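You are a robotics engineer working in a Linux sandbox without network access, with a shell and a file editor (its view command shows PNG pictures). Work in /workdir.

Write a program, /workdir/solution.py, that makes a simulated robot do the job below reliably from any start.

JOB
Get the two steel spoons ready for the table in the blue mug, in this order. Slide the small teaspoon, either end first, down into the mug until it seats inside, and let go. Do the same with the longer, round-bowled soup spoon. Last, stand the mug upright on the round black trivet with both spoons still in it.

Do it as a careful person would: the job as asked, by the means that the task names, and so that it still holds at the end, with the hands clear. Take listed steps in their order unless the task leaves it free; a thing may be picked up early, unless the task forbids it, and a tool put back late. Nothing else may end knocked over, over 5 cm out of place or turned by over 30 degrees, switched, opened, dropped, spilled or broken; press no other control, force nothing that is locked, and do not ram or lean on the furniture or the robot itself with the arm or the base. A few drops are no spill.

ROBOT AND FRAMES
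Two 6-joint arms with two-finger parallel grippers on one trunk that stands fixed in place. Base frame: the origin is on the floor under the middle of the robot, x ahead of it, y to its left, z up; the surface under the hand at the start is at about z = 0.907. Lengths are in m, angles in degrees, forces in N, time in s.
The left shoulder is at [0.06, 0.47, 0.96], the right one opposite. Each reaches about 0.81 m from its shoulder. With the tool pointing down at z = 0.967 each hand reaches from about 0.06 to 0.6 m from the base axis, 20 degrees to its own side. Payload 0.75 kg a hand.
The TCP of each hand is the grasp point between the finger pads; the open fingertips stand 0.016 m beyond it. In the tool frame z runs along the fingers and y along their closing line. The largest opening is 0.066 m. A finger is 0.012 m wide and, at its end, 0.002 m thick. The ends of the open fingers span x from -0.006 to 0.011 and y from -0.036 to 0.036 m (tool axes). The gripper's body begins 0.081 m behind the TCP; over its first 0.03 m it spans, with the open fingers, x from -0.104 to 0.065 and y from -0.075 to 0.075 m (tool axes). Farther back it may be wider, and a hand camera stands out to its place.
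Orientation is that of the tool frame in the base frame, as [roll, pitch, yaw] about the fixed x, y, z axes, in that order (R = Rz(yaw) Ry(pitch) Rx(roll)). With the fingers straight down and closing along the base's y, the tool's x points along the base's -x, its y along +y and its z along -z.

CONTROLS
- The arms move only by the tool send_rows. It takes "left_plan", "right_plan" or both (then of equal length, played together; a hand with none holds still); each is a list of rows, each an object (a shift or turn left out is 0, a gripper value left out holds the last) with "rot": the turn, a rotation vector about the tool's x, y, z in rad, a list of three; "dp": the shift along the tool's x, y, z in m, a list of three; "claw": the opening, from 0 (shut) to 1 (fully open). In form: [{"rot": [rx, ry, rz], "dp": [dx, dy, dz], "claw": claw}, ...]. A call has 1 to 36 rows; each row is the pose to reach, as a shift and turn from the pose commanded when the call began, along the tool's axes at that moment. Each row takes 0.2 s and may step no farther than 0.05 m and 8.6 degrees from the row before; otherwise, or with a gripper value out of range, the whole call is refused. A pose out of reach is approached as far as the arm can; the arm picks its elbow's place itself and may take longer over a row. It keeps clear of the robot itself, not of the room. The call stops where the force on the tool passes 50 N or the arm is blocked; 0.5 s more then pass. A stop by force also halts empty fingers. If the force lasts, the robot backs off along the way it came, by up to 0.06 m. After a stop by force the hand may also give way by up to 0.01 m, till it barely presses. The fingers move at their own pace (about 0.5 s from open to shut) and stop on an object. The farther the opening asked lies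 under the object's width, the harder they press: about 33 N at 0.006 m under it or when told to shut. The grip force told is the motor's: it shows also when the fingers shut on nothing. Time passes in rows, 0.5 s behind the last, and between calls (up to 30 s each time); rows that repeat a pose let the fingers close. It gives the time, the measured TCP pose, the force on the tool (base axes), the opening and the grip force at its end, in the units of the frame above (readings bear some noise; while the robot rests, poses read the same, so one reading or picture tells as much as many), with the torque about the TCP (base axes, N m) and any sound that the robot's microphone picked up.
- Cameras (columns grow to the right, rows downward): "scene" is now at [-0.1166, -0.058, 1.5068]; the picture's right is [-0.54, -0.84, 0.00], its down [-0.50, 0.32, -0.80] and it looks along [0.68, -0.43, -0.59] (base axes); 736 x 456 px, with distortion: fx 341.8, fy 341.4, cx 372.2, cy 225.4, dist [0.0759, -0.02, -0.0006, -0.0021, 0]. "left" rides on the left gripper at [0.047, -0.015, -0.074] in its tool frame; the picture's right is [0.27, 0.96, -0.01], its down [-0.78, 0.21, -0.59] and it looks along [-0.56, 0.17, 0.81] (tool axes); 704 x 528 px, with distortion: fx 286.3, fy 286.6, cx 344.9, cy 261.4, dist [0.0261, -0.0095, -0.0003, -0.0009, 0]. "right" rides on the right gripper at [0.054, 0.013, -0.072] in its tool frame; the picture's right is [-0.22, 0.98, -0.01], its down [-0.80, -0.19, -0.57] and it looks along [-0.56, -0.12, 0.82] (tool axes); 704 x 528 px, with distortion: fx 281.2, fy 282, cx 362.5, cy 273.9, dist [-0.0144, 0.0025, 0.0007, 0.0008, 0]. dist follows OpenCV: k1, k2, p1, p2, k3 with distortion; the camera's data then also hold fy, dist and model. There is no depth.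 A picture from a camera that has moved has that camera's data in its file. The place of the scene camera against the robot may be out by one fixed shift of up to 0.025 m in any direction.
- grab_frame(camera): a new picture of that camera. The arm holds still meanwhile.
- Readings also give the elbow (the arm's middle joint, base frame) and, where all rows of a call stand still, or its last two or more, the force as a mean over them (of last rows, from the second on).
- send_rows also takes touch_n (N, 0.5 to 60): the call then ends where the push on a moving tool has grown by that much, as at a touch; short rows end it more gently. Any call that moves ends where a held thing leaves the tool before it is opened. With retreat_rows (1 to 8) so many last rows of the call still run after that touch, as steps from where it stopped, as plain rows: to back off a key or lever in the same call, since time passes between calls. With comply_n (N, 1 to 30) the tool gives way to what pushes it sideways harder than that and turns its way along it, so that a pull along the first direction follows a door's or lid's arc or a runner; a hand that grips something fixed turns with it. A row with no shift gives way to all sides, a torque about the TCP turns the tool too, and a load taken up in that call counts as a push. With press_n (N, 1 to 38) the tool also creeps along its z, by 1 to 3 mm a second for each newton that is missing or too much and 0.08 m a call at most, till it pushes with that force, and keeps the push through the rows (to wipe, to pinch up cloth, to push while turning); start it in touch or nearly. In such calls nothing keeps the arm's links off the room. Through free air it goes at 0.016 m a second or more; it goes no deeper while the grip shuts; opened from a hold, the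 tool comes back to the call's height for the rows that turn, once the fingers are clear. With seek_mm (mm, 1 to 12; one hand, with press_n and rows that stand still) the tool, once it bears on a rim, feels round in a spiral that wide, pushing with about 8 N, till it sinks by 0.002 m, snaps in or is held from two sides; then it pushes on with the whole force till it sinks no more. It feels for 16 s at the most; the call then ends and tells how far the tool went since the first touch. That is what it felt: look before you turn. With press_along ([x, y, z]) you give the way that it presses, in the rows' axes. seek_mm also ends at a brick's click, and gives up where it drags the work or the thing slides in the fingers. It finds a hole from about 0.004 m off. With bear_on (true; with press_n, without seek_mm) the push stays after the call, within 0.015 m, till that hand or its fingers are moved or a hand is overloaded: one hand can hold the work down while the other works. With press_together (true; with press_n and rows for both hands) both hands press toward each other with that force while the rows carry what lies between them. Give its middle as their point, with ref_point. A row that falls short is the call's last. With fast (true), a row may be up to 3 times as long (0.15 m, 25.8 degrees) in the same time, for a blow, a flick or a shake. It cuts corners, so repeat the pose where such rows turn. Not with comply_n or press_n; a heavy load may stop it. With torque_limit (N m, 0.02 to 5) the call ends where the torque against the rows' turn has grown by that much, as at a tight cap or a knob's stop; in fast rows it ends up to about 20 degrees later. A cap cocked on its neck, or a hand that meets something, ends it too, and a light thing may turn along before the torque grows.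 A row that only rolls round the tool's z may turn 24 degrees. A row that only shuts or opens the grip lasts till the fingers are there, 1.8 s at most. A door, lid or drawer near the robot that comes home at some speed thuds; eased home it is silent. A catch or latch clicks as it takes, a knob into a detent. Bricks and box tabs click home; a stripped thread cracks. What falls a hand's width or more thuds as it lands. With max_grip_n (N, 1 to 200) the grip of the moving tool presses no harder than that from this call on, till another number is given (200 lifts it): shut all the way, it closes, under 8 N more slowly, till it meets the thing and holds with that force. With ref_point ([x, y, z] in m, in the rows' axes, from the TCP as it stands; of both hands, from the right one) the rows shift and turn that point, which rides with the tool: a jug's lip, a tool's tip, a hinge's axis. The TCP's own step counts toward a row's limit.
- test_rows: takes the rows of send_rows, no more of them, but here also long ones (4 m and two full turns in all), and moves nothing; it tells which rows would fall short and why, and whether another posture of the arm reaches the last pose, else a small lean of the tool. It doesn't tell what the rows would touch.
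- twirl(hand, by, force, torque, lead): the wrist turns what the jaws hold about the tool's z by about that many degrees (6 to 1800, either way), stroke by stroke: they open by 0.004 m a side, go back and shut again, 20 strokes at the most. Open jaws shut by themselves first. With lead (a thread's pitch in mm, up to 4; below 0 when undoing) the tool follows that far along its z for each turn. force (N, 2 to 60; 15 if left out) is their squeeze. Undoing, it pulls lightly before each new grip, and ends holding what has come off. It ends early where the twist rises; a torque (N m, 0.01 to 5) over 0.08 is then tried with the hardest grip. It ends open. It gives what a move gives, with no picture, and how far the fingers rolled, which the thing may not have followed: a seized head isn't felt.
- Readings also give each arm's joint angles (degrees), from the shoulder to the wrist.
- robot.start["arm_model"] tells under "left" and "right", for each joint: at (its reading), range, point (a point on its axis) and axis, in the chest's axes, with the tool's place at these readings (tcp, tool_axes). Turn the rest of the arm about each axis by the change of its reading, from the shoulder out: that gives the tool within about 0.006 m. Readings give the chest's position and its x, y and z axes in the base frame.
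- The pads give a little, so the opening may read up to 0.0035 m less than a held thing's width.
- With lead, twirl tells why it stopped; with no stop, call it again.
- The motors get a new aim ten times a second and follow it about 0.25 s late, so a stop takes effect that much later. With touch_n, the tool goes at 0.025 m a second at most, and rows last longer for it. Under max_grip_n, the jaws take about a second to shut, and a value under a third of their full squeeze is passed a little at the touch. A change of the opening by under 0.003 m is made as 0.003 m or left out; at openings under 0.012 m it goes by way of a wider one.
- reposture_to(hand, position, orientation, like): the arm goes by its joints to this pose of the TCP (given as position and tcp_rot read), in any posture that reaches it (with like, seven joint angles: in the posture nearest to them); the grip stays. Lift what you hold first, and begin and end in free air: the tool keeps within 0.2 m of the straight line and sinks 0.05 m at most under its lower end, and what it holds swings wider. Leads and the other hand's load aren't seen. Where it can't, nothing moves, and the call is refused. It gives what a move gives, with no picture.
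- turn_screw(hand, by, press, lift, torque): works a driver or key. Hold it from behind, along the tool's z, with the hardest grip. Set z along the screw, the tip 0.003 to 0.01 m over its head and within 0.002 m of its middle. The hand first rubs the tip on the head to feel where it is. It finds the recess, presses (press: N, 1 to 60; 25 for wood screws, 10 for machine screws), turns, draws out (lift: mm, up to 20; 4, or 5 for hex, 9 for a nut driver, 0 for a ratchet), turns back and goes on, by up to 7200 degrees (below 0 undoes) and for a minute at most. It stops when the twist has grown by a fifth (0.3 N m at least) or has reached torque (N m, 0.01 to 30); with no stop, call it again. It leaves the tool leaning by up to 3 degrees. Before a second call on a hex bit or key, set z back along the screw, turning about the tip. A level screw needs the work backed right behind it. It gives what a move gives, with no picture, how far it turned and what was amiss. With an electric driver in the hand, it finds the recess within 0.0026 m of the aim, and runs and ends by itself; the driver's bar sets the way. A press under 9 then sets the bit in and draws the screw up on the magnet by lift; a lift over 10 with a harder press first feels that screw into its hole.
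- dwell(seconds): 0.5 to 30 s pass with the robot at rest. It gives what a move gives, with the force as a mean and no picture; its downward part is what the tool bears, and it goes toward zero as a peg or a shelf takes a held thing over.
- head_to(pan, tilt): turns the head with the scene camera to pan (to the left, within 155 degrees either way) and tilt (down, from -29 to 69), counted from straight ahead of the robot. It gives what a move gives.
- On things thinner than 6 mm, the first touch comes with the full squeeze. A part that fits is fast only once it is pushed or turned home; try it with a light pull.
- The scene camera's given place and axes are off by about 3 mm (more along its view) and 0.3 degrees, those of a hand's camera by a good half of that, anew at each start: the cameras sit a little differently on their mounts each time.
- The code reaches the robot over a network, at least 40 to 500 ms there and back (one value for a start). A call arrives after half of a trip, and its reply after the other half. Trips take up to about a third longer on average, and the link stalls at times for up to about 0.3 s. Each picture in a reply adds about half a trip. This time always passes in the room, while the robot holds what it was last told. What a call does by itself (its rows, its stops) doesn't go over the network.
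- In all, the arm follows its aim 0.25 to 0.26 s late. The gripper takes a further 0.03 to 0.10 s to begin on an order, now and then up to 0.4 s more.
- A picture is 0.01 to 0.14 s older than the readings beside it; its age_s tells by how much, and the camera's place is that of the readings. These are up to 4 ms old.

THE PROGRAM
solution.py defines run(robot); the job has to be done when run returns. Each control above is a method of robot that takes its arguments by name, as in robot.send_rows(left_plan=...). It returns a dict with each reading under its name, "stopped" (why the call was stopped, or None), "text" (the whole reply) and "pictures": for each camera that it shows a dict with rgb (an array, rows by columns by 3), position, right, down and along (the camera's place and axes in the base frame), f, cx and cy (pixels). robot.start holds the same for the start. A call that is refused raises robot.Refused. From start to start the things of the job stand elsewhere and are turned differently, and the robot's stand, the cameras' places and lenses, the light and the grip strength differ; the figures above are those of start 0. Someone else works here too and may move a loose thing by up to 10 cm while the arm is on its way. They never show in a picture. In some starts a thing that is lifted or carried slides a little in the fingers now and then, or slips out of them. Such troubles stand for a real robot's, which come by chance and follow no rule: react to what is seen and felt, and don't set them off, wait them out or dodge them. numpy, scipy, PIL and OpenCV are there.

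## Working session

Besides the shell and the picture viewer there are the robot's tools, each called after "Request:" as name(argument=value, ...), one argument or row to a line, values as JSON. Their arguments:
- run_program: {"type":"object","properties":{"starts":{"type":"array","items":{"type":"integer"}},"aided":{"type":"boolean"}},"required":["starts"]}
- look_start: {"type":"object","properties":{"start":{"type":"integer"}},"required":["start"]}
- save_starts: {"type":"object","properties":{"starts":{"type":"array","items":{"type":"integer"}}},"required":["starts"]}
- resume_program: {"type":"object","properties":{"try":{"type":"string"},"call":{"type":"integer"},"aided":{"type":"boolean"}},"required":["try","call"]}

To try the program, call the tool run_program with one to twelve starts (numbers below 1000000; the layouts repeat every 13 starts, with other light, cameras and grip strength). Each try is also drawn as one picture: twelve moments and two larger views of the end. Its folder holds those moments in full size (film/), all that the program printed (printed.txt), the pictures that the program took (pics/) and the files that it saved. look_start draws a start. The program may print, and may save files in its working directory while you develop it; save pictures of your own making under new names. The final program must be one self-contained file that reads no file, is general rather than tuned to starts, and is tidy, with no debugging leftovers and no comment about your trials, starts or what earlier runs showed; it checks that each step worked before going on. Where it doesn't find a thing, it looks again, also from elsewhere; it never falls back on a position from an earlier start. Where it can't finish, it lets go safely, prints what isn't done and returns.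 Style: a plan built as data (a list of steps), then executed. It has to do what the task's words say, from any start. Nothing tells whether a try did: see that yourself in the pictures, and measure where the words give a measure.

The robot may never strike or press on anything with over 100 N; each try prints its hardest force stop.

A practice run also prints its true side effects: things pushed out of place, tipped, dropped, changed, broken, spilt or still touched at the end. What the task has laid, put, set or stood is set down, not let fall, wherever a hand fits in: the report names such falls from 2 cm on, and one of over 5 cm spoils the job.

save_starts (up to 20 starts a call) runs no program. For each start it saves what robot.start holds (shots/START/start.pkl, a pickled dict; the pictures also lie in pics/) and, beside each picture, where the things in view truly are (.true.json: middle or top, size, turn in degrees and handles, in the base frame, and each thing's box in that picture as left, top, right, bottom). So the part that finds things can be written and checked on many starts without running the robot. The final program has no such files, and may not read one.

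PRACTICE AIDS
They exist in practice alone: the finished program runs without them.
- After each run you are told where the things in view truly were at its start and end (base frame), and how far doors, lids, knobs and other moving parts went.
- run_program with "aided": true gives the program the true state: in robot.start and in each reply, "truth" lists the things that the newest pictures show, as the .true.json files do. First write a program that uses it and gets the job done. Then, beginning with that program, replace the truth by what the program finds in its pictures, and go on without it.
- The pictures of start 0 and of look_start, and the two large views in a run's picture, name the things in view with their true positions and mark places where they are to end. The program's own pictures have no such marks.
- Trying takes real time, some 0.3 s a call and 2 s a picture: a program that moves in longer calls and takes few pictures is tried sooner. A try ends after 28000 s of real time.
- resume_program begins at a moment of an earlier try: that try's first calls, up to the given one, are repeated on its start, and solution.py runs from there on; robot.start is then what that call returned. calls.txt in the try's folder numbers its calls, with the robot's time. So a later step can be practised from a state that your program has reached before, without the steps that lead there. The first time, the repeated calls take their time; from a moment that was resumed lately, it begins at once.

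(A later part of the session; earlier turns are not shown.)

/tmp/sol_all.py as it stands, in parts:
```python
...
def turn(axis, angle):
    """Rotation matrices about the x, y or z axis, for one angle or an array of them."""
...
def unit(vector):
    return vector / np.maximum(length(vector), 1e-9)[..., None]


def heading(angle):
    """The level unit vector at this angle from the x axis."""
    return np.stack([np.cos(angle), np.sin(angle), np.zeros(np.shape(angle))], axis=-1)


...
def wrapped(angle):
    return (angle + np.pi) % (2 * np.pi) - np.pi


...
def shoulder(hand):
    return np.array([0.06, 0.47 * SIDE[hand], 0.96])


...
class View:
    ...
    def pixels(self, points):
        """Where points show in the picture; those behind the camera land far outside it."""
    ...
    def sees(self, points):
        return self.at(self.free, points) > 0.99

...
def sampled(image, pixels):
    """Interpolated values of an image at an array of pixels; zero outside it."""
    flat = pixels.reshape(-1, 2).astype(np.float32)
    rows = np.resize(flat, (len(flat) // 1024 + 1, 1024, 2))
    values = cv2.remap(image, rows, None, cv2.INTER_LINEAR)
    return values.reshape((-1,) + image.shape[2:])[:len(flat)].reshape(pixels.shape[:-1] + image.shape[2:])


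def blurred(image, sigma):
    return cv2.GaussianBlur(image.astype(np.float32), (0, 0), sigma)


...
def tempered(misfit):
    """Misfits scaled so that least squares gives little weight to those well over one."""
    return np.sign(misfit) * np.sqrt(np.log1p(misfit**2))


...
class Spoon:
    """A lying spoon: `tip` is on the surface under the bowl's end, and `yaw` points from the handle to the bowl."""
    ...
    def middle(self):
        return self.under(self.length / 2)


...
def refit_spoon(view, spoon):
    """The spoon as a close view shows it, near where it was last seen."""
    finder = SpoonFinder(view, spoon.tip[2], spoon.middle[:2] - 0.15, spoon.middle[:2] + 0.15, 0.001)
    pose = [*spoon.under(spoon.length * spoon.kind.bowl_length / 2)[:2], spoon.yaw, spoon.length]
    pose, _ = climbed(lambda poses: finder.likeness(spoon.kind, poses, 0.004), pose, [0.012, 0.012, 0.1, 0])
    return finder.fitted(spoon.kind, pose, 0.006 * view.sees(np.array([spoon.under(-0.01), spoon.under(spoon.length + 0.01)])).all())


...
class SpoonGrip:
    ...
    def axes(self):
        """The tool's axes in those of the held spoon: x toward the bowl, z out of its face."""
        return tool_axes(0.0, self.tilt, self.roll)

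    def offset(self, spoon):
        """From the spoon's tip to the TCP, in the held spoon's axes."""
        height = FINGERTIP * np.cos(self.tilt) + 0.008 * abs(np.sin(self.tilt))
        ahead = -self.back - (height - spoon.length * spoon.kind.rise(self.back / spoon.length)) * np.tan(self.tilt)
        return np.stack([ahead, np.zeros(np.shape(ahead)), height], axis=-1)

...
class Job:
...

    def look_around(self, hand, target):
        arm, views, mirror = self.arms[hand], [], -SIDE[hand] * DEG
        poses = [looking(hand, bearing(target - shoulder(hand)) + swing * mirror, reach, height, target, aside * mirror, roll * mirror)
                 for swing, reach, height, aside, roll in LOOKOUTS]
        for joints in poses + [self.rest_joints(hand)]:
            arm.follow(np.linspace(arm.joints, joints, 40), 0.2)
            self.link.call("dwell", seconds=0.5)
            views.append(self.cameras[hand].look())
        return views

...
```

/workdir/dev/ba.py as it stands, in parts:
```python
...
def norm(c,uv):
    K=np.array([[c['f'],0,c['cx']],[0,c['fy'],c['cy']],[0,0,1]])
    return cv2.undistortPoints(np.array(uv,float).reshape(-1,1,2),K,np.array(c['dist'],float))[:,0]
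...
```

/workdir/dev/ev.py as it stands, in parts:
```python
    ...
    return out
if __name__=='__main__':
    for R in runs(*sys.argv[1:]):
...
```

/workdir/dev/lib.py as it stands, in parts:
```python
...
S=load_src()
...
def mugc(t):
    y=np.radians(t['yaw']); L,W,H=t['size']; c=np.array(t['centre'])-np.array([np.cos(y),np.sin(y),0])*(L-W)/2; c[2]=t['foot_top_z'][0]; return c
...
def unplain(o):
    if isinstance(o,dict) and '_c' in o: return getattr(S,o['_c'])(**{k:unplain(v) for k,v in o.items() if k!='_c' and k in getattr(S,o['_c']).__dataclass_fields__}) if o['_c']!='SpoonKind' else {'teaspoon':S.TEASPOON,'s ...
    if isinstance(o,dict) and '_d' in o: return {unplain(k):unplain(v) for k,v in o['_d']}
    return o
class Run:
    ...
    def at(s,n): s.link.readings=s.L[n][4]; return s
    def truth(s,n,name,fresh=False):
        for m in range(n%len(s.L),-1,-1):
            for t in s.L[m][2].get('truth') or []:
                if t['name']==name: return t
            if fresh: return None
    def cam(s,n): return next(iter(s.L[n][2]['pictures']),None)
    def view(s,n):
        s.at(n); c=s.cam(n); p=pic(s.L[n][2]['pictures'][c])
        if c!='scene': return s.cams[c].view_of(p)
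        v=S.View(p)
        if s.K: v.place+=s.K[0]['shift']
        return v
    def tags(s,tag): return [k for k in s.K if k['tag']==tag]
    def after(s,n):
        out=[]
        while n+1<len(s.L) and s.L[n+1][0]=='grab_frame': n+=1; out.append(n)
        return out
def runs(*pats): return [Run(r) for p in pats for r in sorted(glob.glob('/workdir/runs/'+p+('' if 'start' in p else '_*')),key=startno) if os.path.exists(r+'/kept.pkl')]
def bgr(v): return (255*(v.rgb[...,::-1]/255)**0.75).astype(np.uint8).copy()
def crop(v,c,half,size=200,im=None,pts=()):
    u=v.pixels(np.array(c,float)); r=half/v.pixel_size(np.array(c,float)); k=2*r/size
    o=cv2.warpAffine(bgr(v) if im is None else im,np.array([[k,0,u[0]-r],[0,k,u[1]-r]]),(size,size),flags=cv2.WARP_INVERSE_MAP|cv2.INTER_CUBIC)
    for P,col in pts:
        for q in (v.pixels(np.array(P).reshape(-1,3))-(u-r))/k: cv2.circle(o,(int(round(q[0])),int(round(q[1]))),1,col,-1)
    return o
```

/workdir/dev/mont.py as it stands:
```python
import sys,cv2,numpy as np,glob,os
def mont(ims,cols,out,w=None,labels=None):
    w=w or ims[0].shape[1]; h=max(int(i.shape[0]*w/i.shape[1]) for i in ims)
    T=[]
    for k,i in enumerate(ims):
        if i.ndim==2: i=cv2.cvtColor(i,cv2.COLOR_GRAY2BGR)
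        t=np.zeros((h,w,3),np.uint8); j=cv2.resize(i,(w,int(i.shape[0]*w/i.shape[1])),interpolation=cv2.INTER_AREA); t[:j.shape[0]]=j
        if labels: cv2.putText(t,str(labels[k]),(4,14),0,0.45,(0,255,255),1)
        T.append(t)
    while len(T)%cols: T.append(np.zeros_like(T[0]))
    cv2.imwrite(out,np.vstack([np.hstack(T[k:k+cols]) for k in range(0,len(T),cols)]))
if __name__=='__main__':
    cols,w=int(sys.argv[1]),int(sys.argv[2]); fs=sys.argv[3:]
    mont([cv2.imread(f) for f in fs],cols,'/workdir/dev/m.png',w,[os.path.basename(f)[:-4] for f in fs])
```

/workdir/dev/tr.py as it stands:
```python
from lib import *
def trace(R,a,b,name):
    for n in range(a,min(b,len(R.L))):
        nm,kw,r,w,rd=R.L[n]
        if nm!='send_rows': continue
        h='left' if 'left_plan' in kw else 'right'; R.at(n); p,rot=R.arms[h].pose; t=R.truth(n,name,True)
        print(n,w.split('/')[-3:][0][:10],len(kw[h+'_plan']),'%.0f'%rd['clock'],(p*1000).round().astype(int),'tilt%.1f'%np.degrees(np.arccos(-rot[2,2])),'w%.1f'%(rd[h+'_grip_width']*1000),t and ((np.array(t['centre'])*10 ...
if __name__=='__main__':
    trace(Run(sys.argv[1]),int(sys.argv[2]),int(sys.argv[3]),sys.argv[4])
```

```bash
cd /workdir/dev; cat > acc.py <<'E'
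from lib import *
mm=lambda v:str((np.array(v)*1000).round().astype(int).tolist()).replace(' ','')
def mugerr(m,t): return m.foot-mugc(t)
if __name__=='__main__':
  for R in runs(*sys.argv[1:]):
    k=R.K[0]; t=R.truth(k['n'],'mug'); sc=k['scene']; o=R.tags('observe')[0]
    line=f"{R.name[4:]:9s} mug{mm(mugerr(sc.mug,t))} h{np.degrees(S.wrapped(sc.mug.handle-np.radians(t['yaw']))):.0f} triv{mm((sc.trivet.top-R.truth(k['n'],'trivet')['centre'])[:2])} "+' '.join(c[0]+(mm(mugerr(m,t)[:2]) if m else '-') for c,m in o['more'][0].items())
    for n,(nm,kw,r,w,rd) in enumerate(R.L):
        for h in S.SIDE:
            if kw.get(h+'_plan',[{}])[0].get('claw')==0 and 'pick_up' in w:
                p,rot=R.at(n).arms[h].pose; t=min((R.truth(n,x) for x in('teaspoon','soup spoon')),key=lambda t:np.linalg.norm(p-t['centre']))
                y=np.radians(t['yaw']); d=p-t['centre']
                line+=f"\n      {n} {h[0]} {t['name'][:3]} lat{d@S.heading(y+np.pi/2)*1000:.0f} back{(t['size'][0]/2-d@S.heading(y))*1000:.0f}/{t['size'][0]*1000:.0f} z{(p[2]-R.truth(0,'mug')['foot_top_z'][0])*1000:.0f} dyaw{np.degrees(np.arcsin(rot[:,1]@S.heading(y))):.0f} tilt{R.truth(n-2,t['name'])['tilt']}>{t['tilt']}>{R.truth(n+1,t['name'])['tilt']} w{rd[h+'_grip_width']*1000:.1f} F{rd[h+'_grip_force']:.0f}"
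        for k in R.tags('over')+R.tags('seated'):
            if k['n']==n:
                sp,g,lean,sl=k['more']; t=R.truth(n,sp.kind.name); tm=R.truth(n,'mug'); p,rot=R.at(n).arms[g.hand].pose
                bel=p+rot@g.axes.T@(np.array([-sp.length/2,0,0.05*sp.length])-g.offset(sp))
                e=((np.array(t['centre'])-mugc(tm))-(bel-k['scene'].mug.foot))@S.turn('z',lean)
                line+=f" | {k['tag']} {mm(e)} low{(t['foot_top_z'][0]-tm['foot_top_z'][k['tag']=='over'])*1000:.0f}"+(f" bel{g.back*1000:.0f}/{sp.length*1000:.0f} t{np.degrees(g.tilt):.0f} tilt{t['tilt']}({90-np.degrees(sl):.0f}) w{rd[g.hand+'_grip_width']*1000:.1f}" if k['tag']=='over' else '')
    print(line)
E
python3 acc.py 012
```

```text
start0    mug[-3,-2,0] h7 triv[-6,1] s[-3,-2] l[-5,-4] r[-4,-1]
      84 r tea lat2 back109/134 z12 dyaw-2 tilt0>4>6 w7.7 F33 | over [-1,2,1] low18 bel112/134 t10 tilt68(68) w7.7 | seated [-1,1,2] low7
      127 r sou lat0 back105/170 z15 dyaw-2 tilt0>4>4 w16.7 F0 | over [-280,-19,-184] low-93 bel114/180 t10 tilt4(68) w16.7 | seated [-269,-15,-70] low-2
start1    mug[-8,-7,3] h-4 triv[-12,-6] s[-8,-7] l[-8,-6] r[-5,-10]
      127 l tea lat9 back123/143 z19 dyaw1 tilt0>1>1 w8.3 F33 | over [8,-3,-2] low13 bel121/144 t20 tilt68(68) w8.3 | seated [-1,-2,4] low3
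      181 r sou lat-2 back108/182 z15 dyaw-0 tilt0>0>1 w8.1 F33 | over [-2,-7,3] low21 bel118/187 t0 tilt75(75) w8.1 | seated [-1,-7,3] low22
start2    mug[-2,-3,-1] h3 triv[-4,-4] s[-2,-3] l[-3,-2] r[0,-4]
      131 l tea lat-2 back115/143 z17 dyaw0 tilt0>2>4 w8.0 F22
      157 l tea lat-1 back115/143 z16 dyaw0 tilt0>1>3 w8.0 F22
      182 l tea lat-0 back118/143 z17 dyaw3 tilt18>17>18 w8.0 F22 | over [3,-3,1] low16 bel120/148 t0 tilt70(68) w8.0 | seated [4,-3,2] low4
      233 r sou lat-1 back116/181 z16 dyaw-0 tilt0>1>2 w8.4 F22
      258 r sou lat-2 back113/181 z16 dyaw-0 tilt2>1>3 w8.0 F21 | over [-1,4,13] low35 bel129/190 t10 tilt76(75) w8.0 | seated [-1,4,14] low17
start3    mug[4,1,-1] h5 triv[-4,-2] s[4,1] l[4,3] r[-3,-6]
      139 l tea lat1 back108/135 z15 dyaw0 tilt0>1>1 w7.0 F33 | over [0,-1,1] low19 bel106/140 t10 tilt66(68) w7.0 | seated [0,0,0] low4
      197 r sou lat-1 back115/172 z15 dyaw2 tilt0>3>2 w7.8 F33 | over [10,1,3] low25 bel121/183 t10 tilt76(75) w7.6 | seated [12,0,3] low17
start4    mug[-6,1,4] h7 triv[-5,3] s[-6,1] l[-7,5] r[-5,0]
      86 l tea lat-4 back62/129 z18 dyaw0 tilt0>7>7 w4.6 F33
      118 l tea lat-5 back108/129 z16 dyaw-0 tilt5>1>2 w7.3 F33 | over [-2,1,0] low30 bel111/136 t0 tilt82(82) w7.3 | seated [-1,0,0] low6
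      166 r sou lat1 back100/164 z18 dyaw-1 tilt0>0>3 w7.3 F33 | over [3,-2,10] low32 bel118/175 t0 tilt75(75) w7.0 | seated [-3,-6,11] low7
start5    mug[-3,-4,-1] h6 triv[-5,-2] s[-4,-4] l[-4,-3] r[-5,-2]
      138 r sou lat1 back108/187 z15 dyaw-2 tilt0>0>2 w7.8 F24 | over [3,2,19] low28 bel123/177 t10 tilt68(68) w7.8 | seated [2,1,19] low7
start6    mug[6,0,2] h-3 triv[-5,2] s[6,0] l[4,3] r[-6,2]
      93 l tea lat8 back115/137 z16 dyaw7 tilt18>92>91 w1.7 F33 | over [-5,-1,7] low24 bel118/144 t-10 tilt99(68) w1.5 | seated [-4,-1,7] low19
      139 r sou lat4 back107/175 z16 dyaw-2 tilt0>1>2 w7.6 F33 | over [3,-13,4] low22 bel114/180 t10 tilt75(75) w7.6 | seated [2,-12,4] low4
start7    mug[0,1,1] h0 triv[-1,-1] s[0,1] l[1,1] r[1,0]
      92 l tea lat1 back118/136 z16 dyaw-2 tilt18>18>18 w7.5 F32 | over [-4,1,-7] low2 bel105/127 t0 tilt70(68) w7.5 | seated [-3,1,-6] low3
      134 r sou lat2 back113/172 z19 dyaw1 tilt0>0>3 w7.9 F33 | over [9,0,7] low28 bel126/183 t10 tilt68(68) w7.9 | seated [2,-3,7] low9
start8    mug[6,0,2] h-3 triv[-1,3] s[6,0] l[3,2] r[-4,5]
      86 l tea lat-7 back85/134 z18 dyaw10 tilt0>87>86 w1.6 F28
      128 l tea lat-7 back115/134 z16 dyaw-0 tilt13>14>87 w7.6 F28
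      156 l tea lat-8 back58/134 z14 dyaw-1 tilt13>2>4 w4.7 F28
      190 l tea lat-6 back109/134 z17 dyaw-0 tilt0>1>1 w7.2 F28 | over [1,1,6] low25 bel113/141 t10 tilt67(68) w7.2 | seated [4,0,8] low5
      242 r sou lat5 back99/171 z20 dyaw-11 tilt0>88>85 w0.0 F26
start11   mug[-1,-1,-2] h-4 triv[0,-1] s[-1,-1] l[-4,-1] r[3,1]
      127 l tea lat1 back109/150 z15 dyaw-1 tilt0>0>1 w8.2 F21 | over [1,0,6] low23 bel117/147 t0 tilt82(82) w8.2 | seated [2,1,6] low13
      177 r sou lat1 back113/191 z15 dyaw2 tilt0>7>5 w8.4 F21 | over [2,0,15] low30 bel132/193 t10 tilt70(68) w8.4 | seated [2,0,16] low13
start12   mug[-6,-2,2] h3 triv[-2,-4] s[-6,-2] l[-7,-2] r[4,-1]
      82 l tea lat4 back72/132 z17 dyaw3 tilt0>15>14 w5.1 F33
      137 l tea lat6 back102/132 z16 dyaw3 tilt18>18>18 w6.5 F33 | over [4,-2,3] low20 bel105/132 t10 tilt70(68) w6.5 | seated [-6,-1,6] low1
```

```bash
cd /workdir/dev; python3 tr.py 012_start2 304 322 mug; python3 tr.py 012_start8 259 272 mug;  python3 tr.py 012_start11 72 100 mug | awk 'NR<12||NR>18'; grep -h "^[0-9]* down\|mug grip" ../runs/012_start*/notes.txt | cut -c1-170 | head -12;  cat > t1.py <<'E'
from lib import *
ims=[];lab=[]
for R in runs('012'):
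    for k in R.tags('over'):
        for n in R.after(k['n'])[:3]:
            if R.cam(n)==k['more'][1].hand: continue
            v=R.view(n); ims.append(crop(v,k['scene'].mug.mouth+[0,0,0.04],0.11,200)); lab.append(f'{R.name[9:]} {n}')
mont(ims,8,'m.png',200,lab)
E
python3 t1.py
```

```text
304 settle 1 529 [ 438  -19 1026] tilt29.7 w28.0 ([440, 36, 960], 911, 96.0, 0)  
305 settle 1 530 [ 439  -19 1031] tilt29.9 w28.0 ([440, 36, 960], 911, 96.0, 0)  
306 settle 3 532 [ 444  -20 1007] tilt30.3 w28.0 ([440, 36, 960], 911, 96.0, 0)  
307 settle 1 532 [ 445  -20 1008] tilt30.6 w28.0 ([440, 36, 960], 911, 96.0, 0)  
309 stand_on_t 3 535 [ 445  -20 1008] tilt30.5 w5.6 ([443, 35, 960], 911, 93.0, 0)  
310 settle 5 537 [ 445  -21 1048] tilt30.2 w5.6 ([442, 33, 998], 947, 93.0, 2)  
311 settle 2 538 [ 446  -19 1039] tilt29.8 w5.6 ([443, 34, 988], 937, 93.0, 3)  
315 stand_on_t 20 545 [ 580 -180 1015] tilt27.4 w5.6 ([576, -125, 964], 911, 93.0, 4)  
316 settle 4 546 [ 583 -183 1037] tilt29.9 w5.6 ([581, -128, 986], 935, 93.0, 2)  
317 settle 1 548 [ 582 -184 1043] tilt30.5 w5.6 ([581, -130, 992], 941, 93.0, 2)  
318 settle 1 549 [ 578 -183 1040] tilt30.1 w5.6 ([577, -129, 989], 937, 93.0, 3)  
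259 settle 1 384 [ 377   33 1036] tilt30.0 w28.1 ([407, 2, 959], 910, -110.0, 0)  
260 settle 3 385 [ 383   40 1007] tilt29.7 w28.1 ([407, 2, 959], 910, -110.0, 0)  
262 stand_on_t 3 387 [ 385   40 1005] tilt29.9 w4.5 ([419, 6, 960], 907, -101.0, 4)  
263 settle 6 388 [ 382   36 1030] tilt28.4 w4.1 ([416, 3, 981], 925, -101.0, 6)  
264 settle 3 390 [ 383   39 1044] tilt29.9 w4.1 ([418, 8, 996], 938, -101.0, 8)  
268 stand_on_t 26 396 [ 565 -156 1042] tilt30.3 w4.0 ([599, -188, 993], 934, -100.0, 9)  
72 settle 4 137 [ 550  -14 1011] tilt44.5 w27.9 ([574, 22, 969], 919, 129.0, 0)  
74 bring_mug_ 3 138 [ 550  -15 1012] tilt44.6 w7.1 ([570, 23, 970], 916, 135.0, 3)  
75 settle 5 140 [ 552  -17 1037] tilt44.3 w7.1 ([572, 22, 995], 942, 134.0, 3)  
76 settle 2 141 [ 553  -17 1032] tilt44.1 w7.1 ([573, 21, 991], 937, 134.0, 3)  
77 settle 2 142 [ 552  -17 1032] tilt43.9 w7.1 ([572, 21, 990], 937, 134.0, 2)  
78 settle 2 143 [ 552  -17 1040] tilt44.5 w7.1 ([572, 20, 997], 944, 134.0, 3)  
79 settle 1 144 [ 552  -17 1040] tilt44.7 w7.1 ([572, 19, 997], 944, 134.0, 3)  
83 bring_mug_ 20 149 [ 367 -101 1054] tilt45.8 w6.5 ([389, -69, 1005], 945, 132.0, 8)  
84 settle 2 150 [ 363 -102 1045] tilt45.3 w6.5 ([384, -71, 996], 936, 132.0, 8)  
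88 move_mug 1 151 [ 365 -101 1043] tilt45.1 w6.5 ([385, -70, 994], 934, 132.0, 8)  
89 move_mug 1 152 [ 366 -101 1043] tilt45.1 w6.5 ([386, -69, 993], 933, 132.0, 8)  
97 move_mug 1 158 [ 366 -100 1031] tilt45.0 w6.3 ([387, -68, 982], 922, 132.0, 8)  
98 move_mug 1 159 [ 366 -100 1031] tilt45.2 w6.3 ([387, -69, 982], 922, 132.0, 8)  
99 bring_mug_ 3 160 [ 366 -100 1031] tilt45.3 w28.3 ([390, -79, 969], 919, 132.0, 0)  
154 mug grip 0.287 MugGrip(hand='right', azimuth=(0.0), tilt=(0.349), side=(-1))
184 down [ 0.014  0.012  0.006  0.002 -0.000 -0.003 -0.004  -0.004 ] -0.004
65 mug grip 1.277 MugGrip(hand='left', azimuth=(-2.094), tilt=(0.349), side=(-1))
99 down [ 0.028  0.025  0.020  0.016  0.014  0.012  0.010  0.008  0.007  0.006  0.002  0.002  0.001 -0.000] -0.023
209 mug grip 1.080 MugGrip(hand='right', azimuth=(1.396), tilt=(0.663), side=(1))
242 down [ 0.017  0.017  0.013  0.011  0.008  0.005  0.000  0.000  0.000 -0.001 -0.001] 0.000
65 mug grip 3.945 MugGrip(hand='left', azimuth=(-0.977), tilt=(0.785), side=(-1))
98 down [0.030 0.029 0.027 0.025 0.024 0.021 0.021 0.019 0.019 0.018 0.018] 0.002
210 mug grip 0.752 MugGrip(hand='right', azimuth=(-0.418), tilt=(0.523), side=(-1))
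240 down [ 0.017  0.012  0.004 -0.000 -0.001 -0.001 -0.001 -0.001] 0.000
236 mug grip 1.102 MugGrip(hand='right', azimuth=(0.279), tilt=(0.663), side=(-1))
268 down [0.016 0.007 0.004 0.004 0.004 0.003] 0.003
```

View /workdir/dev/m.png

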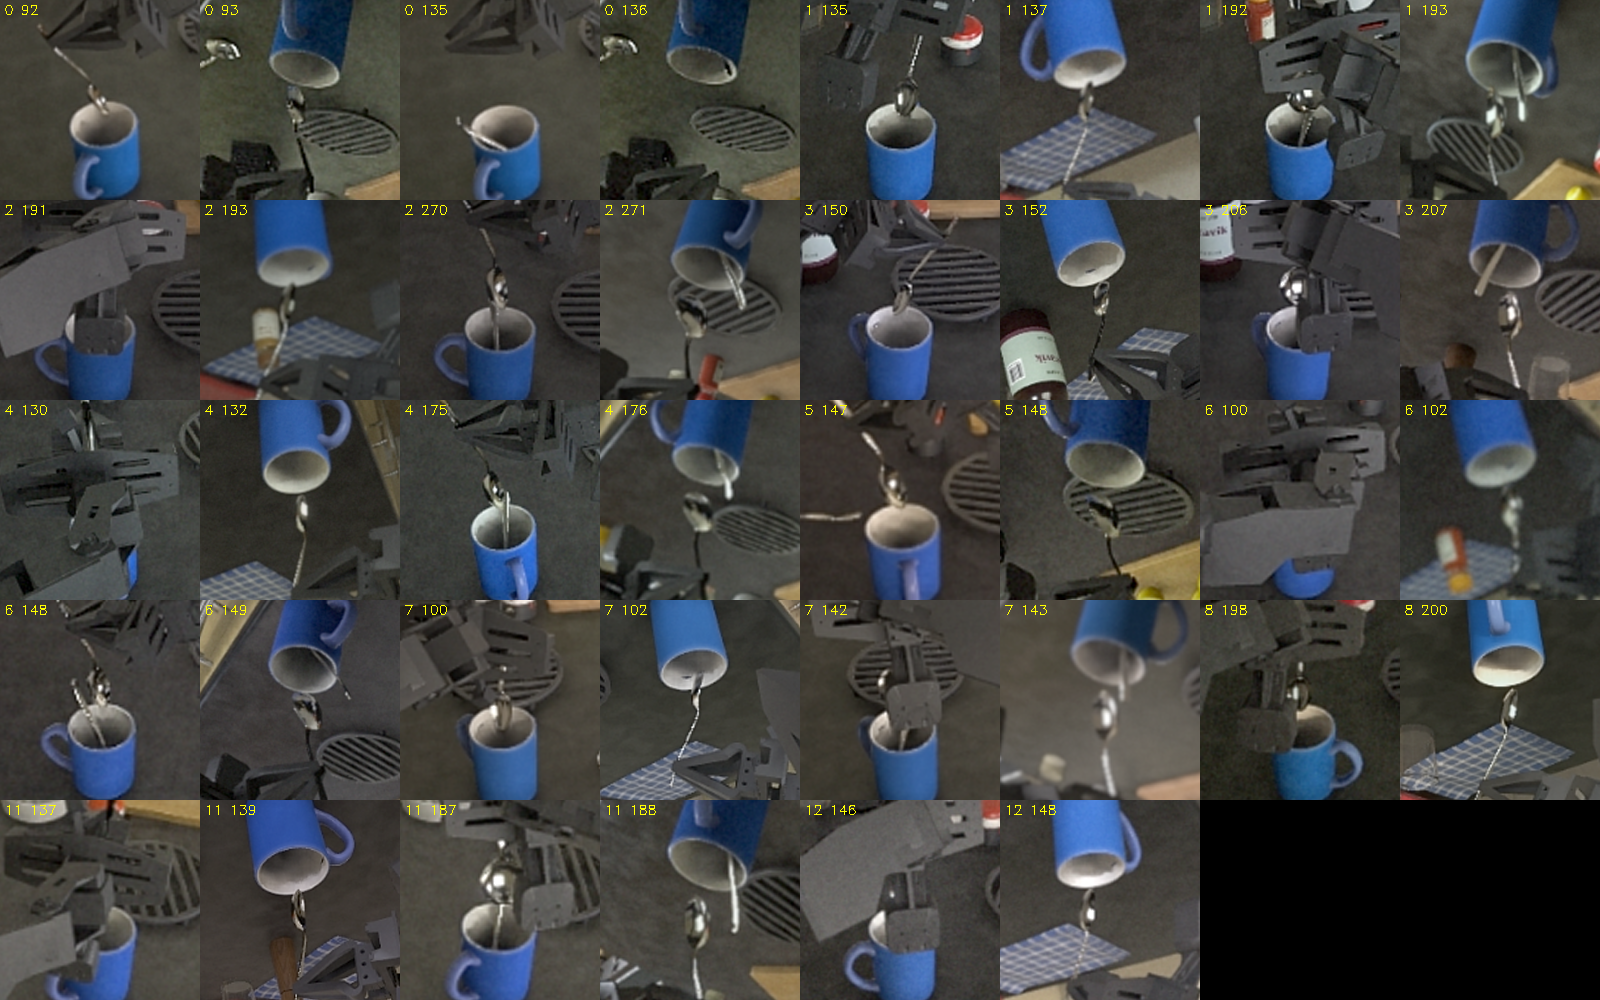

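```bash
cd /workdir/dev; cat > sk.py <<'E'
from lib import *
for R in runs(*sys.argv[2:]):
    line=''
    for n,(nm,kw,r,w,rd) in enumerate(R.L):
        h='left' if 'left_plan' in kw else 'right'
        if ('sink' in w or w.endswith('move_mug/slide/follow')) and sys.argv[1] in w:
            if not line: line=f"{R.name[9:]} {n} r{np.linalg.norm((np.array(rd[h+'_position'])-S.shoulder(h))[:2]):.2f} F{R.L[n-1][4][h+'_contact_force'][2]:.0f}:"
            line+=f" {(R.L[n-1][4][h+'_position'][2]-rd[h+'_position'][2])*1000:.1f}/{rd[h+'_contact_force'][2]:.0f}"
        elif line: print(line); line=''
E
python3 sk.py pick_up 012_start0 012_start1 012_start4 012_start8 012_start11 012_start12; echo; python3 sk.py insert 012_start1 012_start2 012_start6 012_start11;  echo; python3 sk.py move_mug 012_start1 012_start2 012_start6 012_start11; python3 - <<'E'
from lib import *
R=Run('012_start0')
for n in range(119,129): print(n,R.L[n][4]['right_contact_force'],R.L[n][4]['right_position'],R.L[n][4]['right_grip_width'],R.L[n][2].get('stopped'))
E
```

```text
0 73 r0.53 F7: 4.2/5 2.4/5 3.8/5 2.8/6 2.1/6 2.3/10 0.1/16 0.0/18 -0.1/20 -0.1/14
0 118 r0.26 F6: 2.8/7 3.0/6 3.2/7 2.4/13 0.1/24 0.1/33 0.1/43 -0.1/28
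1 118 r0.41 F6: 2.9/7 3.1/7 3.4/7 2.8/7 0.4/13 0.1/21 0.1/24 -0.2/12
1 170 r0.56 F5: 3.5/3 3.3/3 2.3/3 1.7/4 4.8/3 1.5/3 1.1/5 0.0/4 -0.1/8 -0.7/-6
4 74 r0.50 F2: 2.5/2 1.5/3 2.7/4 2.5/3 3.1/3 0.8/4 4.4/2 0.5/5 0.0/7 -0.1/10 -0.3/-6
4 109 r0.46 F7: 3.2/7 3.1/7 2.5/6 3.0/6 0.7/13 -0.1/20 0.0/20 -0.1/8
4 157 r0.28 F6: 3.4/6 2.8/7 2.6/6 1.2/10 0.4/21 0.3/31 0.0/38 -0.1/21
8 75 r0.60 F-7: -0.4/1 1.7/6 3.0/6 -0.3/7 6.1/7 2.3/9 0.1/14 -0.1/16 0.0/18 0.0/3
8 115 r0.48 F4: 1.2/4 1.6/5 3.1/4 0.4/6 2.9/5 2.1/6 1.0/5 2.6/8 0.9/11 0.1/18 -0.1/19 0.1/10
8 145 r0.63 F4: 1.9/6 3.9/7 2.5/6 2.7/5 2.9/6 4.1/9 0.2/13 -0.3/14 0.0/16 0.0/6
8 180 r0.50 F1: 0.0/2 1.7/3 3.2/3 1.6/4 3.1/3 0.2/7 0.0/9 0.0/12 0.0/1
8 234 r0.39 F6: 3.0/8 3.3/7 3.6/7 0.7/14 0.1/22 0.0/26 -0.1/11
11 116 r0.52 F4: 3.2/3 0.2/3 2.9/4 3.4/4 0.9/4 2.4/4 0.0/8 0.0/10 0.0/10 -0.1/2
11 167 r0.43 F7: 2.6/6 3.3/8 3.1/7 3.1/8 2.3/9 0.2/17 0.0/21 -0.2/23 -0.1/13
12 72 r0.64 F5: 2.6/6 1.8/6 4.7/6 2.5/5 3.5/6 0.5/11 0.0/15 0.1/16 -0.3/2
12 107 r0.49 F-6: 0.0/-0 0.5/4 1.2/3 0.0/-6
12 126 r0.49 F2: 1.6/2 2.4/1 3.0/2 1.7/3 2.2/2 1.4/2 1.0/6 0.0/9 0.0/12 -0.1/-4
12 198 r0.47 F2: 1.8/6 4.2/7 2.5/6 2.6/8 0.0/16 0.0/20 0.0/22 0.0/12
12 221 r0.47 F8: 3.5/6 3.3/8 3.1/6 2.8/7 1.2/12 -0.1/19 0.0/22 0.0/8

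1 139 r0.53 F3: 2.0/3 2.3/2 2.9/3 1.5/3 2.7/1 0.0/4 1.2/5 1.8/6 1.0/6 2.2/6 2.0/6 2.1/7 1.0/5 1.6/8 0.4/8
1 196 r0.67 F-0: 3.0/1 0.0/1 2.9/0 -0.1/1 1.0/2 0.8/2 1.8/-2
2 195 r0.60 F2: 2.6/2 1.5/1 1.2/2 1.5/3 3.6/2 1.4/4 1.8/1 -0.1/3 3.1/3 2.7/3 0.4/4 1.1/4 1.7/5 1.6/5
2 274 r0.62 F2: 2.2/2 2.9/2 0.9/3 1.6/4 2.3/3 1.4/3 1.4/3 1.5/4 0.8/5 1.4/5 2.2/6 0.4/7 2.6/7 2.5/5
6 104 r0.50 F5: 3.4/6 2.8/6 3.0/5 2.9/5 3.7/5 2.8/4 3.1/6 3.1/5
6 152 r0.66 F0: 1.2/1 1.1/1 1.2/-0 3.4/0 1.6/2 0.5/2 0.7/1 1.7/2 2.0/2 0.1/2 2.0/2 0.5/4 2.4/5 1.1/5 4.0/5 2.6/5
11 141 r0.66 F3: 2.3/3 -0.5/4 1.0/5 1.8/6 1.0/5 1.8/6 3.0/6 2.7/6 2.5/6 5.5/4 1.5/5 2.4/5
11 191 r0.53 F5: 1.6/4 2.4/5 2.0/6 -0.1/7 2.5/6 2.2/7 3.0/7 3.5/6 3.5/6 1.7/6 3.5/6

1 86 r0.48 F0: 3.1/3 3.4/4 4.5/3 3.8/2 2.2/2 2.2/-2 1.7/3 2.4/2 0.7/4 1.7/3 3.5/3 0.2/-3 0.9/4 1.5/6
1 232 r0.55 F0: 4.3/1 -0.1/2 4.5/1 1.2/1 3.2/2 3.2/2 4.7/2 0.4/2 0.4/2 1.3/3 0.3/-2
2 88 r0.59 F4: 2.1/4 0.0/2 0.5/-4 1.7/4 1.7/-5 2.4/5 1.5/2 0.0/1 1.7/6 2.4/4 3.9/5 5.0/5 3.3/5 2.9/4 3.3/5 1.5/10 0.5/12 0.0/14
2 322 r0.59 F6: 0.9/4 4.1/4 6.3/3 3.4/4 3.8/4 3.1/4 3.3/4 2.8/3 2.4/-1 0.6/-4 0.1/4
6 196 r0.69 F-6: 1.2/4 4.1/-8 4.2/5 8.5/3 2.5/9 0.1/6 0.0/9
11 88 r0.65 F1: 1.8/-4 0.7/4 2.5/4 2.1/4 0.8/4 3.3/-0 0.0/1 1.3/4 0.6/-3 0.9/-3 -0.4/4
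11 233 r0.57 F-7: 4.3/-8 4.5/3 8.0/5 5.5/12 0.6/11 0.0/13 0.0/2 0.1/1
119 [0.8, -1.7, 6.3] [0.3227, -0.4474, 0.9315] 0.0357 None
120 [1.0, -1.6, 6.9] [0.3228, -0.4475, 0.9283] 0.0357 None
121 [-0.3, -2.4, 12.6] [0.3234, -0.4473, 0.9259] 0.0359 None
122 [-1.0, -2.6, 24.3] [0.3239, -0.4475, 0.9258] 0.0366 None
123 [-1.6, -2.6, 32.7] [0.3242, -0.4478, 0.9257] 0.037 None
124 [-3.8, -5.4, 43.1] [0.3246, -0.448, 0.9256] 0.0376 None
125 [-2.6, -4.9, 27.8] [0.3243, -0.4479, 0.9257] 0.0373 None
126 [-2.6, -4.9, 27.8] [0.3243, -0.4479, 0.9257] 0.0373 None
127 [0.8, 1.8, 0.6] [0.32, -0.4465, 0.9259] 0.0167 stopped in row 1 (right hand): the force on the tool passed its limit at 54 N (the readings are from after the stop); the commanded pose is now the measured one
128 [1.8, 0.8, -8.0] [0.3148, -0.4479, 0.9694] 0.0167 None
```

```bash
cd /workdir/dev; free -m; cat /sys/fs/cgroup/memory.max /sys/fs/cgroup/memory.peak /sys/fs/cgroup/memory.events 2>/dev/null; nproc; df -h /workdir | tail -1; du -sh ../runs/012_start1; cat > t1.py <<'E'
from lib import *
ims=[];lab=[]
for R in runs('012_start5','012_start12','012_start1','012_start8'):
    c=0
    for n,(nm,kw,r,w,rd) in enumerate(R.L):
        if 'seen_again' in w and nm=='grab_frame' and (R.name,n//10) not in ():
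            ims.append(bgr(R.view(n))); lab.append(f'{R.name[9:]} {n}')
print(lab)
sel=[i for i,l in enumerate(lab)]
mont([ims[i] for i in sel],8,'m.png',230,[lab[i] for i in sel])
E
python3 t1.py; grep -h "refit\|grip\|fetch" ../runs/012_start5/notes.txt | cut -c1-140
```

```text
               total        used        free      shared  buff/cache   available
Mem:            3983         337        3412          13         456        3646
Swap:              0           0           0
2
/dev/vda        252G  2.5G   79G   4% /
41M	../runs/012_start1
['5 66', '5 68', '5 79', '5 88', '5 90', '5 98', '5 101', '5 114', '5 123', '5 125', '5 137', '12 66', '12 69', '12 81', '12 100', '12 103', '12 119', '12 123', '12 136', '12 176', '12 179', '12 187', '12 193', '12 206', '12 215', '12 218', '12 229', '1 111', '1 114', '1 126', '1 163', '1 167', '1 180', '8 66', '8 69', '8 85', '8 108', '8 111', '8 127', '8 140', '8 142', '8 155', '8 174', '8 177', '8 189', '8 229', '8 231', '8 241']
64 grip 28.917 SpoonGrip(hand='left', back=(0.114), tilt=(-0.349), roll=(0.0), skew=(0.087))
64 fetch 5.958 SpoonGrip(hand='left', back=(0.068), tilt=(-0.872), roll=(3.141), skew=(0.785))
66 refit Spoon(kind=teaspoon, tip=([0.670, 0.124, 0.908]), yaw=(1.361), length=(0.152), likeness=(0.513))
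68 refit Spoon(kind=teaspoon, tip=([0.673, 0.116, 0.908]), yaw=(1.328), length=(0.126), likeness=(0.507))
79 refit Spoon(kind=teaspoon, tip=([0.675 , 0.117, 0.908 ]), yaw=(1.299), length=(0.126), likeness=(0.204))
86 grip 28.591 SpoonGrip(hand='left', back=(0.114), tilt=(-0.349), roll=(0.0), skew=(0.087))
86 fetch 4.804 SpoonGrip(hand='left', back=(0.067), tilt=(-0.872), roll=(3.141), skew=(0.698))
88 refit Spoon(kind=teaspoon, tip=([0.659, 0.13  , 0.908 ]), yaw=(1.411), length=(0.150), likeness=(0.434))
90 refit Spoon(kind=teaspoon, tip=([0.658, 0.129, 0.908 ]), yaw=(1.417), length=(0.142), likeness=(0.273))
96 grip 28.787 SpoonGrip(hand='left', back=(0.105), tilt=(-0.349), roll=(0.0), skew=(0.087))
96 fetch 5.525 SpoonGrip(hand='left', back=(0.056), tilt=(-0.872), roll=(3.141), skew=(0.785))
98 refit Spoon(kind=teaspoon, tip=([0.662, 0.114, 0.908 ]), yaw=(1.379), length=(0.128), likeness=(0.507))
101 refit Spoon(kind=teaspoon, tip=([0.660, 0.114, 0.908 ]), yaw=(1.378), length=(0.127), likeness=(0.431))
114 refit Spoon(kind=teaspoon, tip=([0.638, 0.146, 0.909]), yaw=(1.715), length=(0.127), likeness=(0.221))
121 grip 0.0 SpoonGrip(hand='right', back=(0.114), tilt=(0.174), roll=(0.0), skew=(0.0))
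123 refit Spoon(kind=soup, tip=([ 0.306, -0.229,  0.909]), yaw=(2.527), length=(0.177), likeness=(0.522))
125 refit Spoon(kind=soup, tip=([ 0.306, -0.231 ,  0.909]), yaw=(2.548), length=(0.177), likeness=(0.621))
137 refit Spoon(kind=soup, tip=([ 0.304, -0.220,  0.906]), yaw=(2.480), length=(0.177), likeness=(0.382))
175 mug grip 0.752 MugGrip(hand='right', azimuth=(-0.139), tilt=(0.523), side=(-1))
```

View /workdir/dev/m.png

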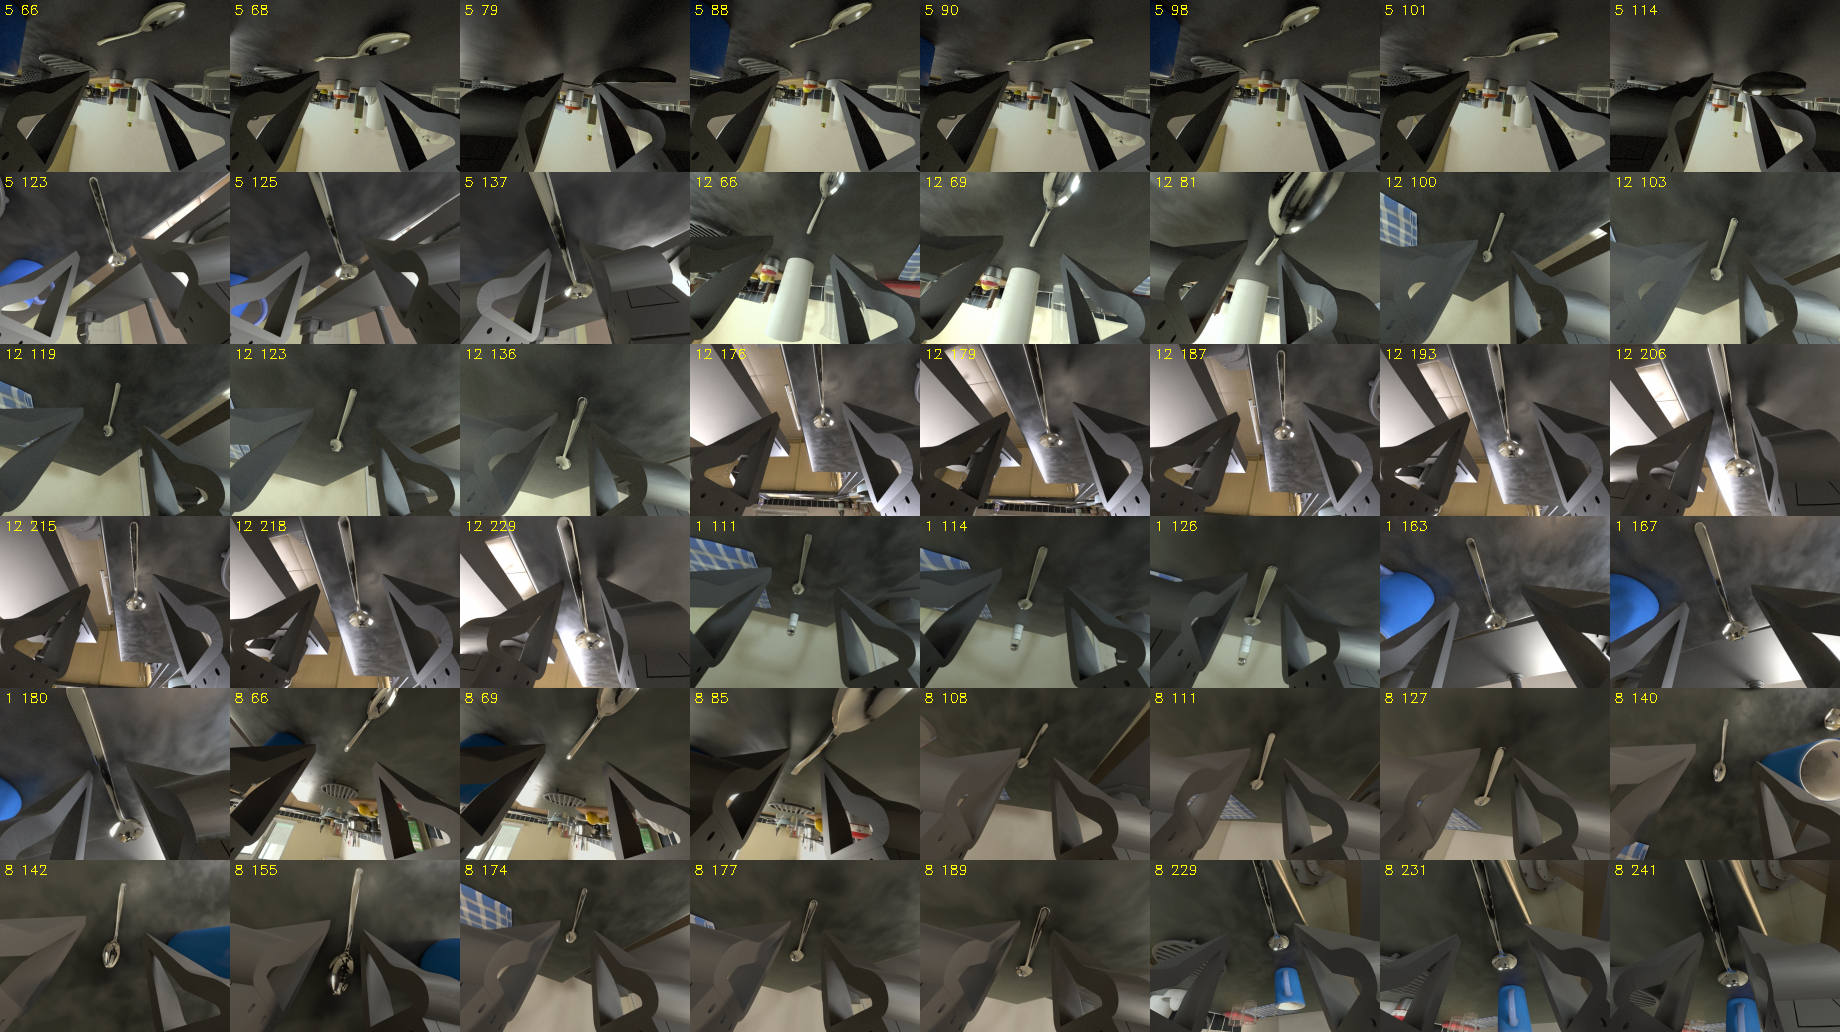

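```bash
cd /workdir/dev; cat > learn.py <<'E'
from lib import *
import time
from scipy.optimize import least_squares
from scipy import ndimage
KN=np.array([0.0,0.12,0.3,0.55,0.8,1.0])
def outline(th):
    bl,bw,egg,r0,r1=th[:5]; rs=th[5:11]; ws=th[11:15]
    a=np.linspace(0.45,2*np.pi-0.45,28); b=bl/2*(1+np.cos(a))
    bowl=np.column_stack([-b,bw/2*np.sin(a)*(1+egg*np.cos(a)),r0+(r1-r0)*b/bl])
    u=np.linspace(0.04,0.95,16); hb=bl+(1-bl)*u; w=np.interp(u,[0,0.3,0.7,0.95],ws); r=np.interp(u,KN,rs)
    e=np.linspace(-1.1,1.1,5); end=np.column_stack([-(hb[-1]+(1-hb[-1])*np.cos(e)),w[-1]*np.sin(e),np.full(5,rs[-1])])
    return np.vstack([bowl,np.column_stack([-hb,-w,r]),end,np.column_stack([-hb,w,r])[::-1]])
def world(O,p,d):
    x,y,yaw,roll,dz=p
    P=(O+[0.5,0,-0.04])*d['scale']
    return P@(S.turn('z',yaw)@S.turn('x',roll)).T+[x,y,d['z']+dz+0.04*d['scale'][2]]
def data(name):
    D=[]
    for R in runs('011','012'):
        for n,(nm,kw,r,w,rd) in enumerate(R.L):
            if nm!='grab_frame' or R.cam(n)=='scene' or not('seen_again' in w or 'look_around' in w): continue
            t=R.truth(n,name)
            if not t or t['tilt']>3: continue
            v=R.view(n); c=np.array(t['centre']); y=np.radians(t['yaw']); L=t['size'][0]
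            dist=np.linalg.norm(c-v.place)
            if dist>(0.3 if 'seen' in w else 0.46) or not v.sees(c+np.outer([-0.55,0,0.55],S.heading(y))*L).all(): continue
            D.append(dict(g=np.log(S.blurred(v.grey,0.7)+8),v=v,t=t,z=t['foot_top_z'][0],p=np.array([c[0],c[1],y,0,0]),p0=np.array([c[0],c[1],y,0,0]),size=np.array(t['size']),n=f'{R.name[9:]} {n}',dist=dist)); v.rgb=v.rgb.astype(np.uint8); v.grey=None
    ratio=np.mean([d['size']/d['size'][0] for d in D],axis=0); print(name,len(D),ratio,np.std([d['size']/d['size'][0] for d in D],axis=0))
    for d in D: d['scale']=d['size']/ratio
    return D
def edges(O,d,reach):
    v=d['v']; px=v.pixels(world(O,d['p'],d)); nr=S.unit(np.roll(px,-1,0)-np.roll(px,1,0))[:,::-1]*[-1,1]
    span=max(reach*v.focal[0]/d['dist'],2); st=np.arange(-span,span+.1,.25); A=px[:,None]+st[:,None]*nr[:,None]
    g=4*ndimage.gaussian_filter1d(S.sampled(d['g'],A),2,axis=1,order=1,mode='nearest'); g=np.maximum(-g,0.3*g)
    b=(g*(1-0.5*(st/span)**2)).argmax(1); i=np.arange(len(px))
    return A[i,b],nr,g[i,b]>0.03
def res(O,p,d): 
    e,nr,ok=d['e']; return np.r_[S.tempered(((d['v'].pixels(world(O,p,d))-e)*nr).sum(1)*ok/1.0),(p-d['p0'])/[0.006,0.006,0.1,0.1,0.003]]
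if __name__=='__main__':
  ims=[];lab=[]
  for kind in (S.TEASPOON,S.SOUP_SPOON):
    D=data(kind.name)
    th=np.array([kind.bowl_length,kind.bowl_width,0,0.07,0.055,0.06,0.095,0.1,0.075,0.04,0.017,0.015,0.02,0.033,0.038])
    for d in D:
        sp=S.Spoon(kind,np.array([*d['p'][:2],d['z']])+d['size'][0]/2*S.heading(d['p'][2]),d['p'][2],d['size'][0]); d['v'].grey=d['v'].rgb.mean(2)
        sp=S.refit_spoon(d['v'],sp); d['v'].grey=None; d['p'][:2]=sp.middle[:2]; d['p'][2]=d['p'][2]+S.wrapped(sp.yaw-d['p'][2])
    for reach in (0.005,0.004,0.003,0.003,0.002,0.002,0.0015,0.0015):
        O=outline(th)
        for d in D:
            d['e']=edges(O,d,reach); d['p']=least_squares(lambda p:res(O,p,d),d['p'],x_scale=[1e-3,1e-3,.02,.1,1e-3],max_nfev=6).x
        for it in range(2):
            H=np.eye(15)*30;g=np.zeros(15); O=outline(th); Os=[outline(th+1e-5*e) for e in np.eye(15)]; back=[]
            for d in D:
                r=res(O,d['p'],d); A=np.array([res(o,d['p'],d)-r for o in Os]).T/1e-5; B=np.array([res(O,d['p']+1e-6*e,d)-r for e in np.eye(5)]).T/1e-6
                Pi=np.linalg.pinv(B); Q=np.eye(len(r))-B@Pi; H+=A.T@Q@A; g+=A.T@Q@r; back.append((Pi,A,r))
            dt=-np.linalg.solve(H,g); th=th+dt
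            for d,(Pi,A,r) in zip(D,back): d['p']=d['p']-Pi@(r+A@dt)
    print(th.round(3).tolist(),np.mean([np.mean(res(outline(th),d['p'],d)**2) for d in D]))
    E=np.array([[*((d['p']-d['p0'])[:2]@S.turn('z',d['p0'][2])[:2,:2]*1000),*np.degrees((d['p']-d['p0'])[2:4]),d['p'][4]*1000] for d in D]); near=np.array([d['dist']<0.3 for d in D])
    print(E[near].mean(0),E[near].std(0),E[~near].mean(0),E[~near].std(0))
    for d in [d for d in D if d['dist']<0.3][::3][:8]+[d for d in D if d['dist']>0.3][::7][:4]:
        ims.append(crop(d['v'],d['t']['centre'],0.6*d['size'][0],300,pts=[(world(outline(th),d['p'],d),(0,0,255))])); lab.append(d['n'])
  mont(ims,6,'m.png',300,lab)
E
time python3 learn.py
```

```text
teaspoon 38 [1.    0.204 0.102] [0.    0.003 0.003]
[0.323, 0.206, 0.095, 0.066, 0.068, 0.068, 0.085, 0.066, 0.04, -0.001, -0.003, 0.019, 0.019, 0.026, 0.03] 0.37897356797060205
[ 1.275 -0.43  -0.173 -2.01  -0.551] [3.727 4.998 1.142 3.781 2.13 ] [-0.884 -0.228  0.285 -0.367  2.084] [2.695 4.86  0.549 3.579 1.265]
soup spoon 35 [1.    0.255 0.105] [0.    0.001 0.001]
[0.271, 0.261, -0.047, 0.078, 0.066, 0.072, 0.09, 0.069, 0.03, -0.01, -0.005, 0.018, 0.02, 0.032, 0.035] 0.23854464690378002
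[ 3.898 -0.563  0.608  1.383 -3.229] [4.9   2.545 0.948 4.93  2.083] [-0.204  0.851  0.197 -1.826  2.109] [1.478 1.951 0.56  0.774 1.668]
real	0m31.761s
user	0m30.508s
sys	0m0.711s
```

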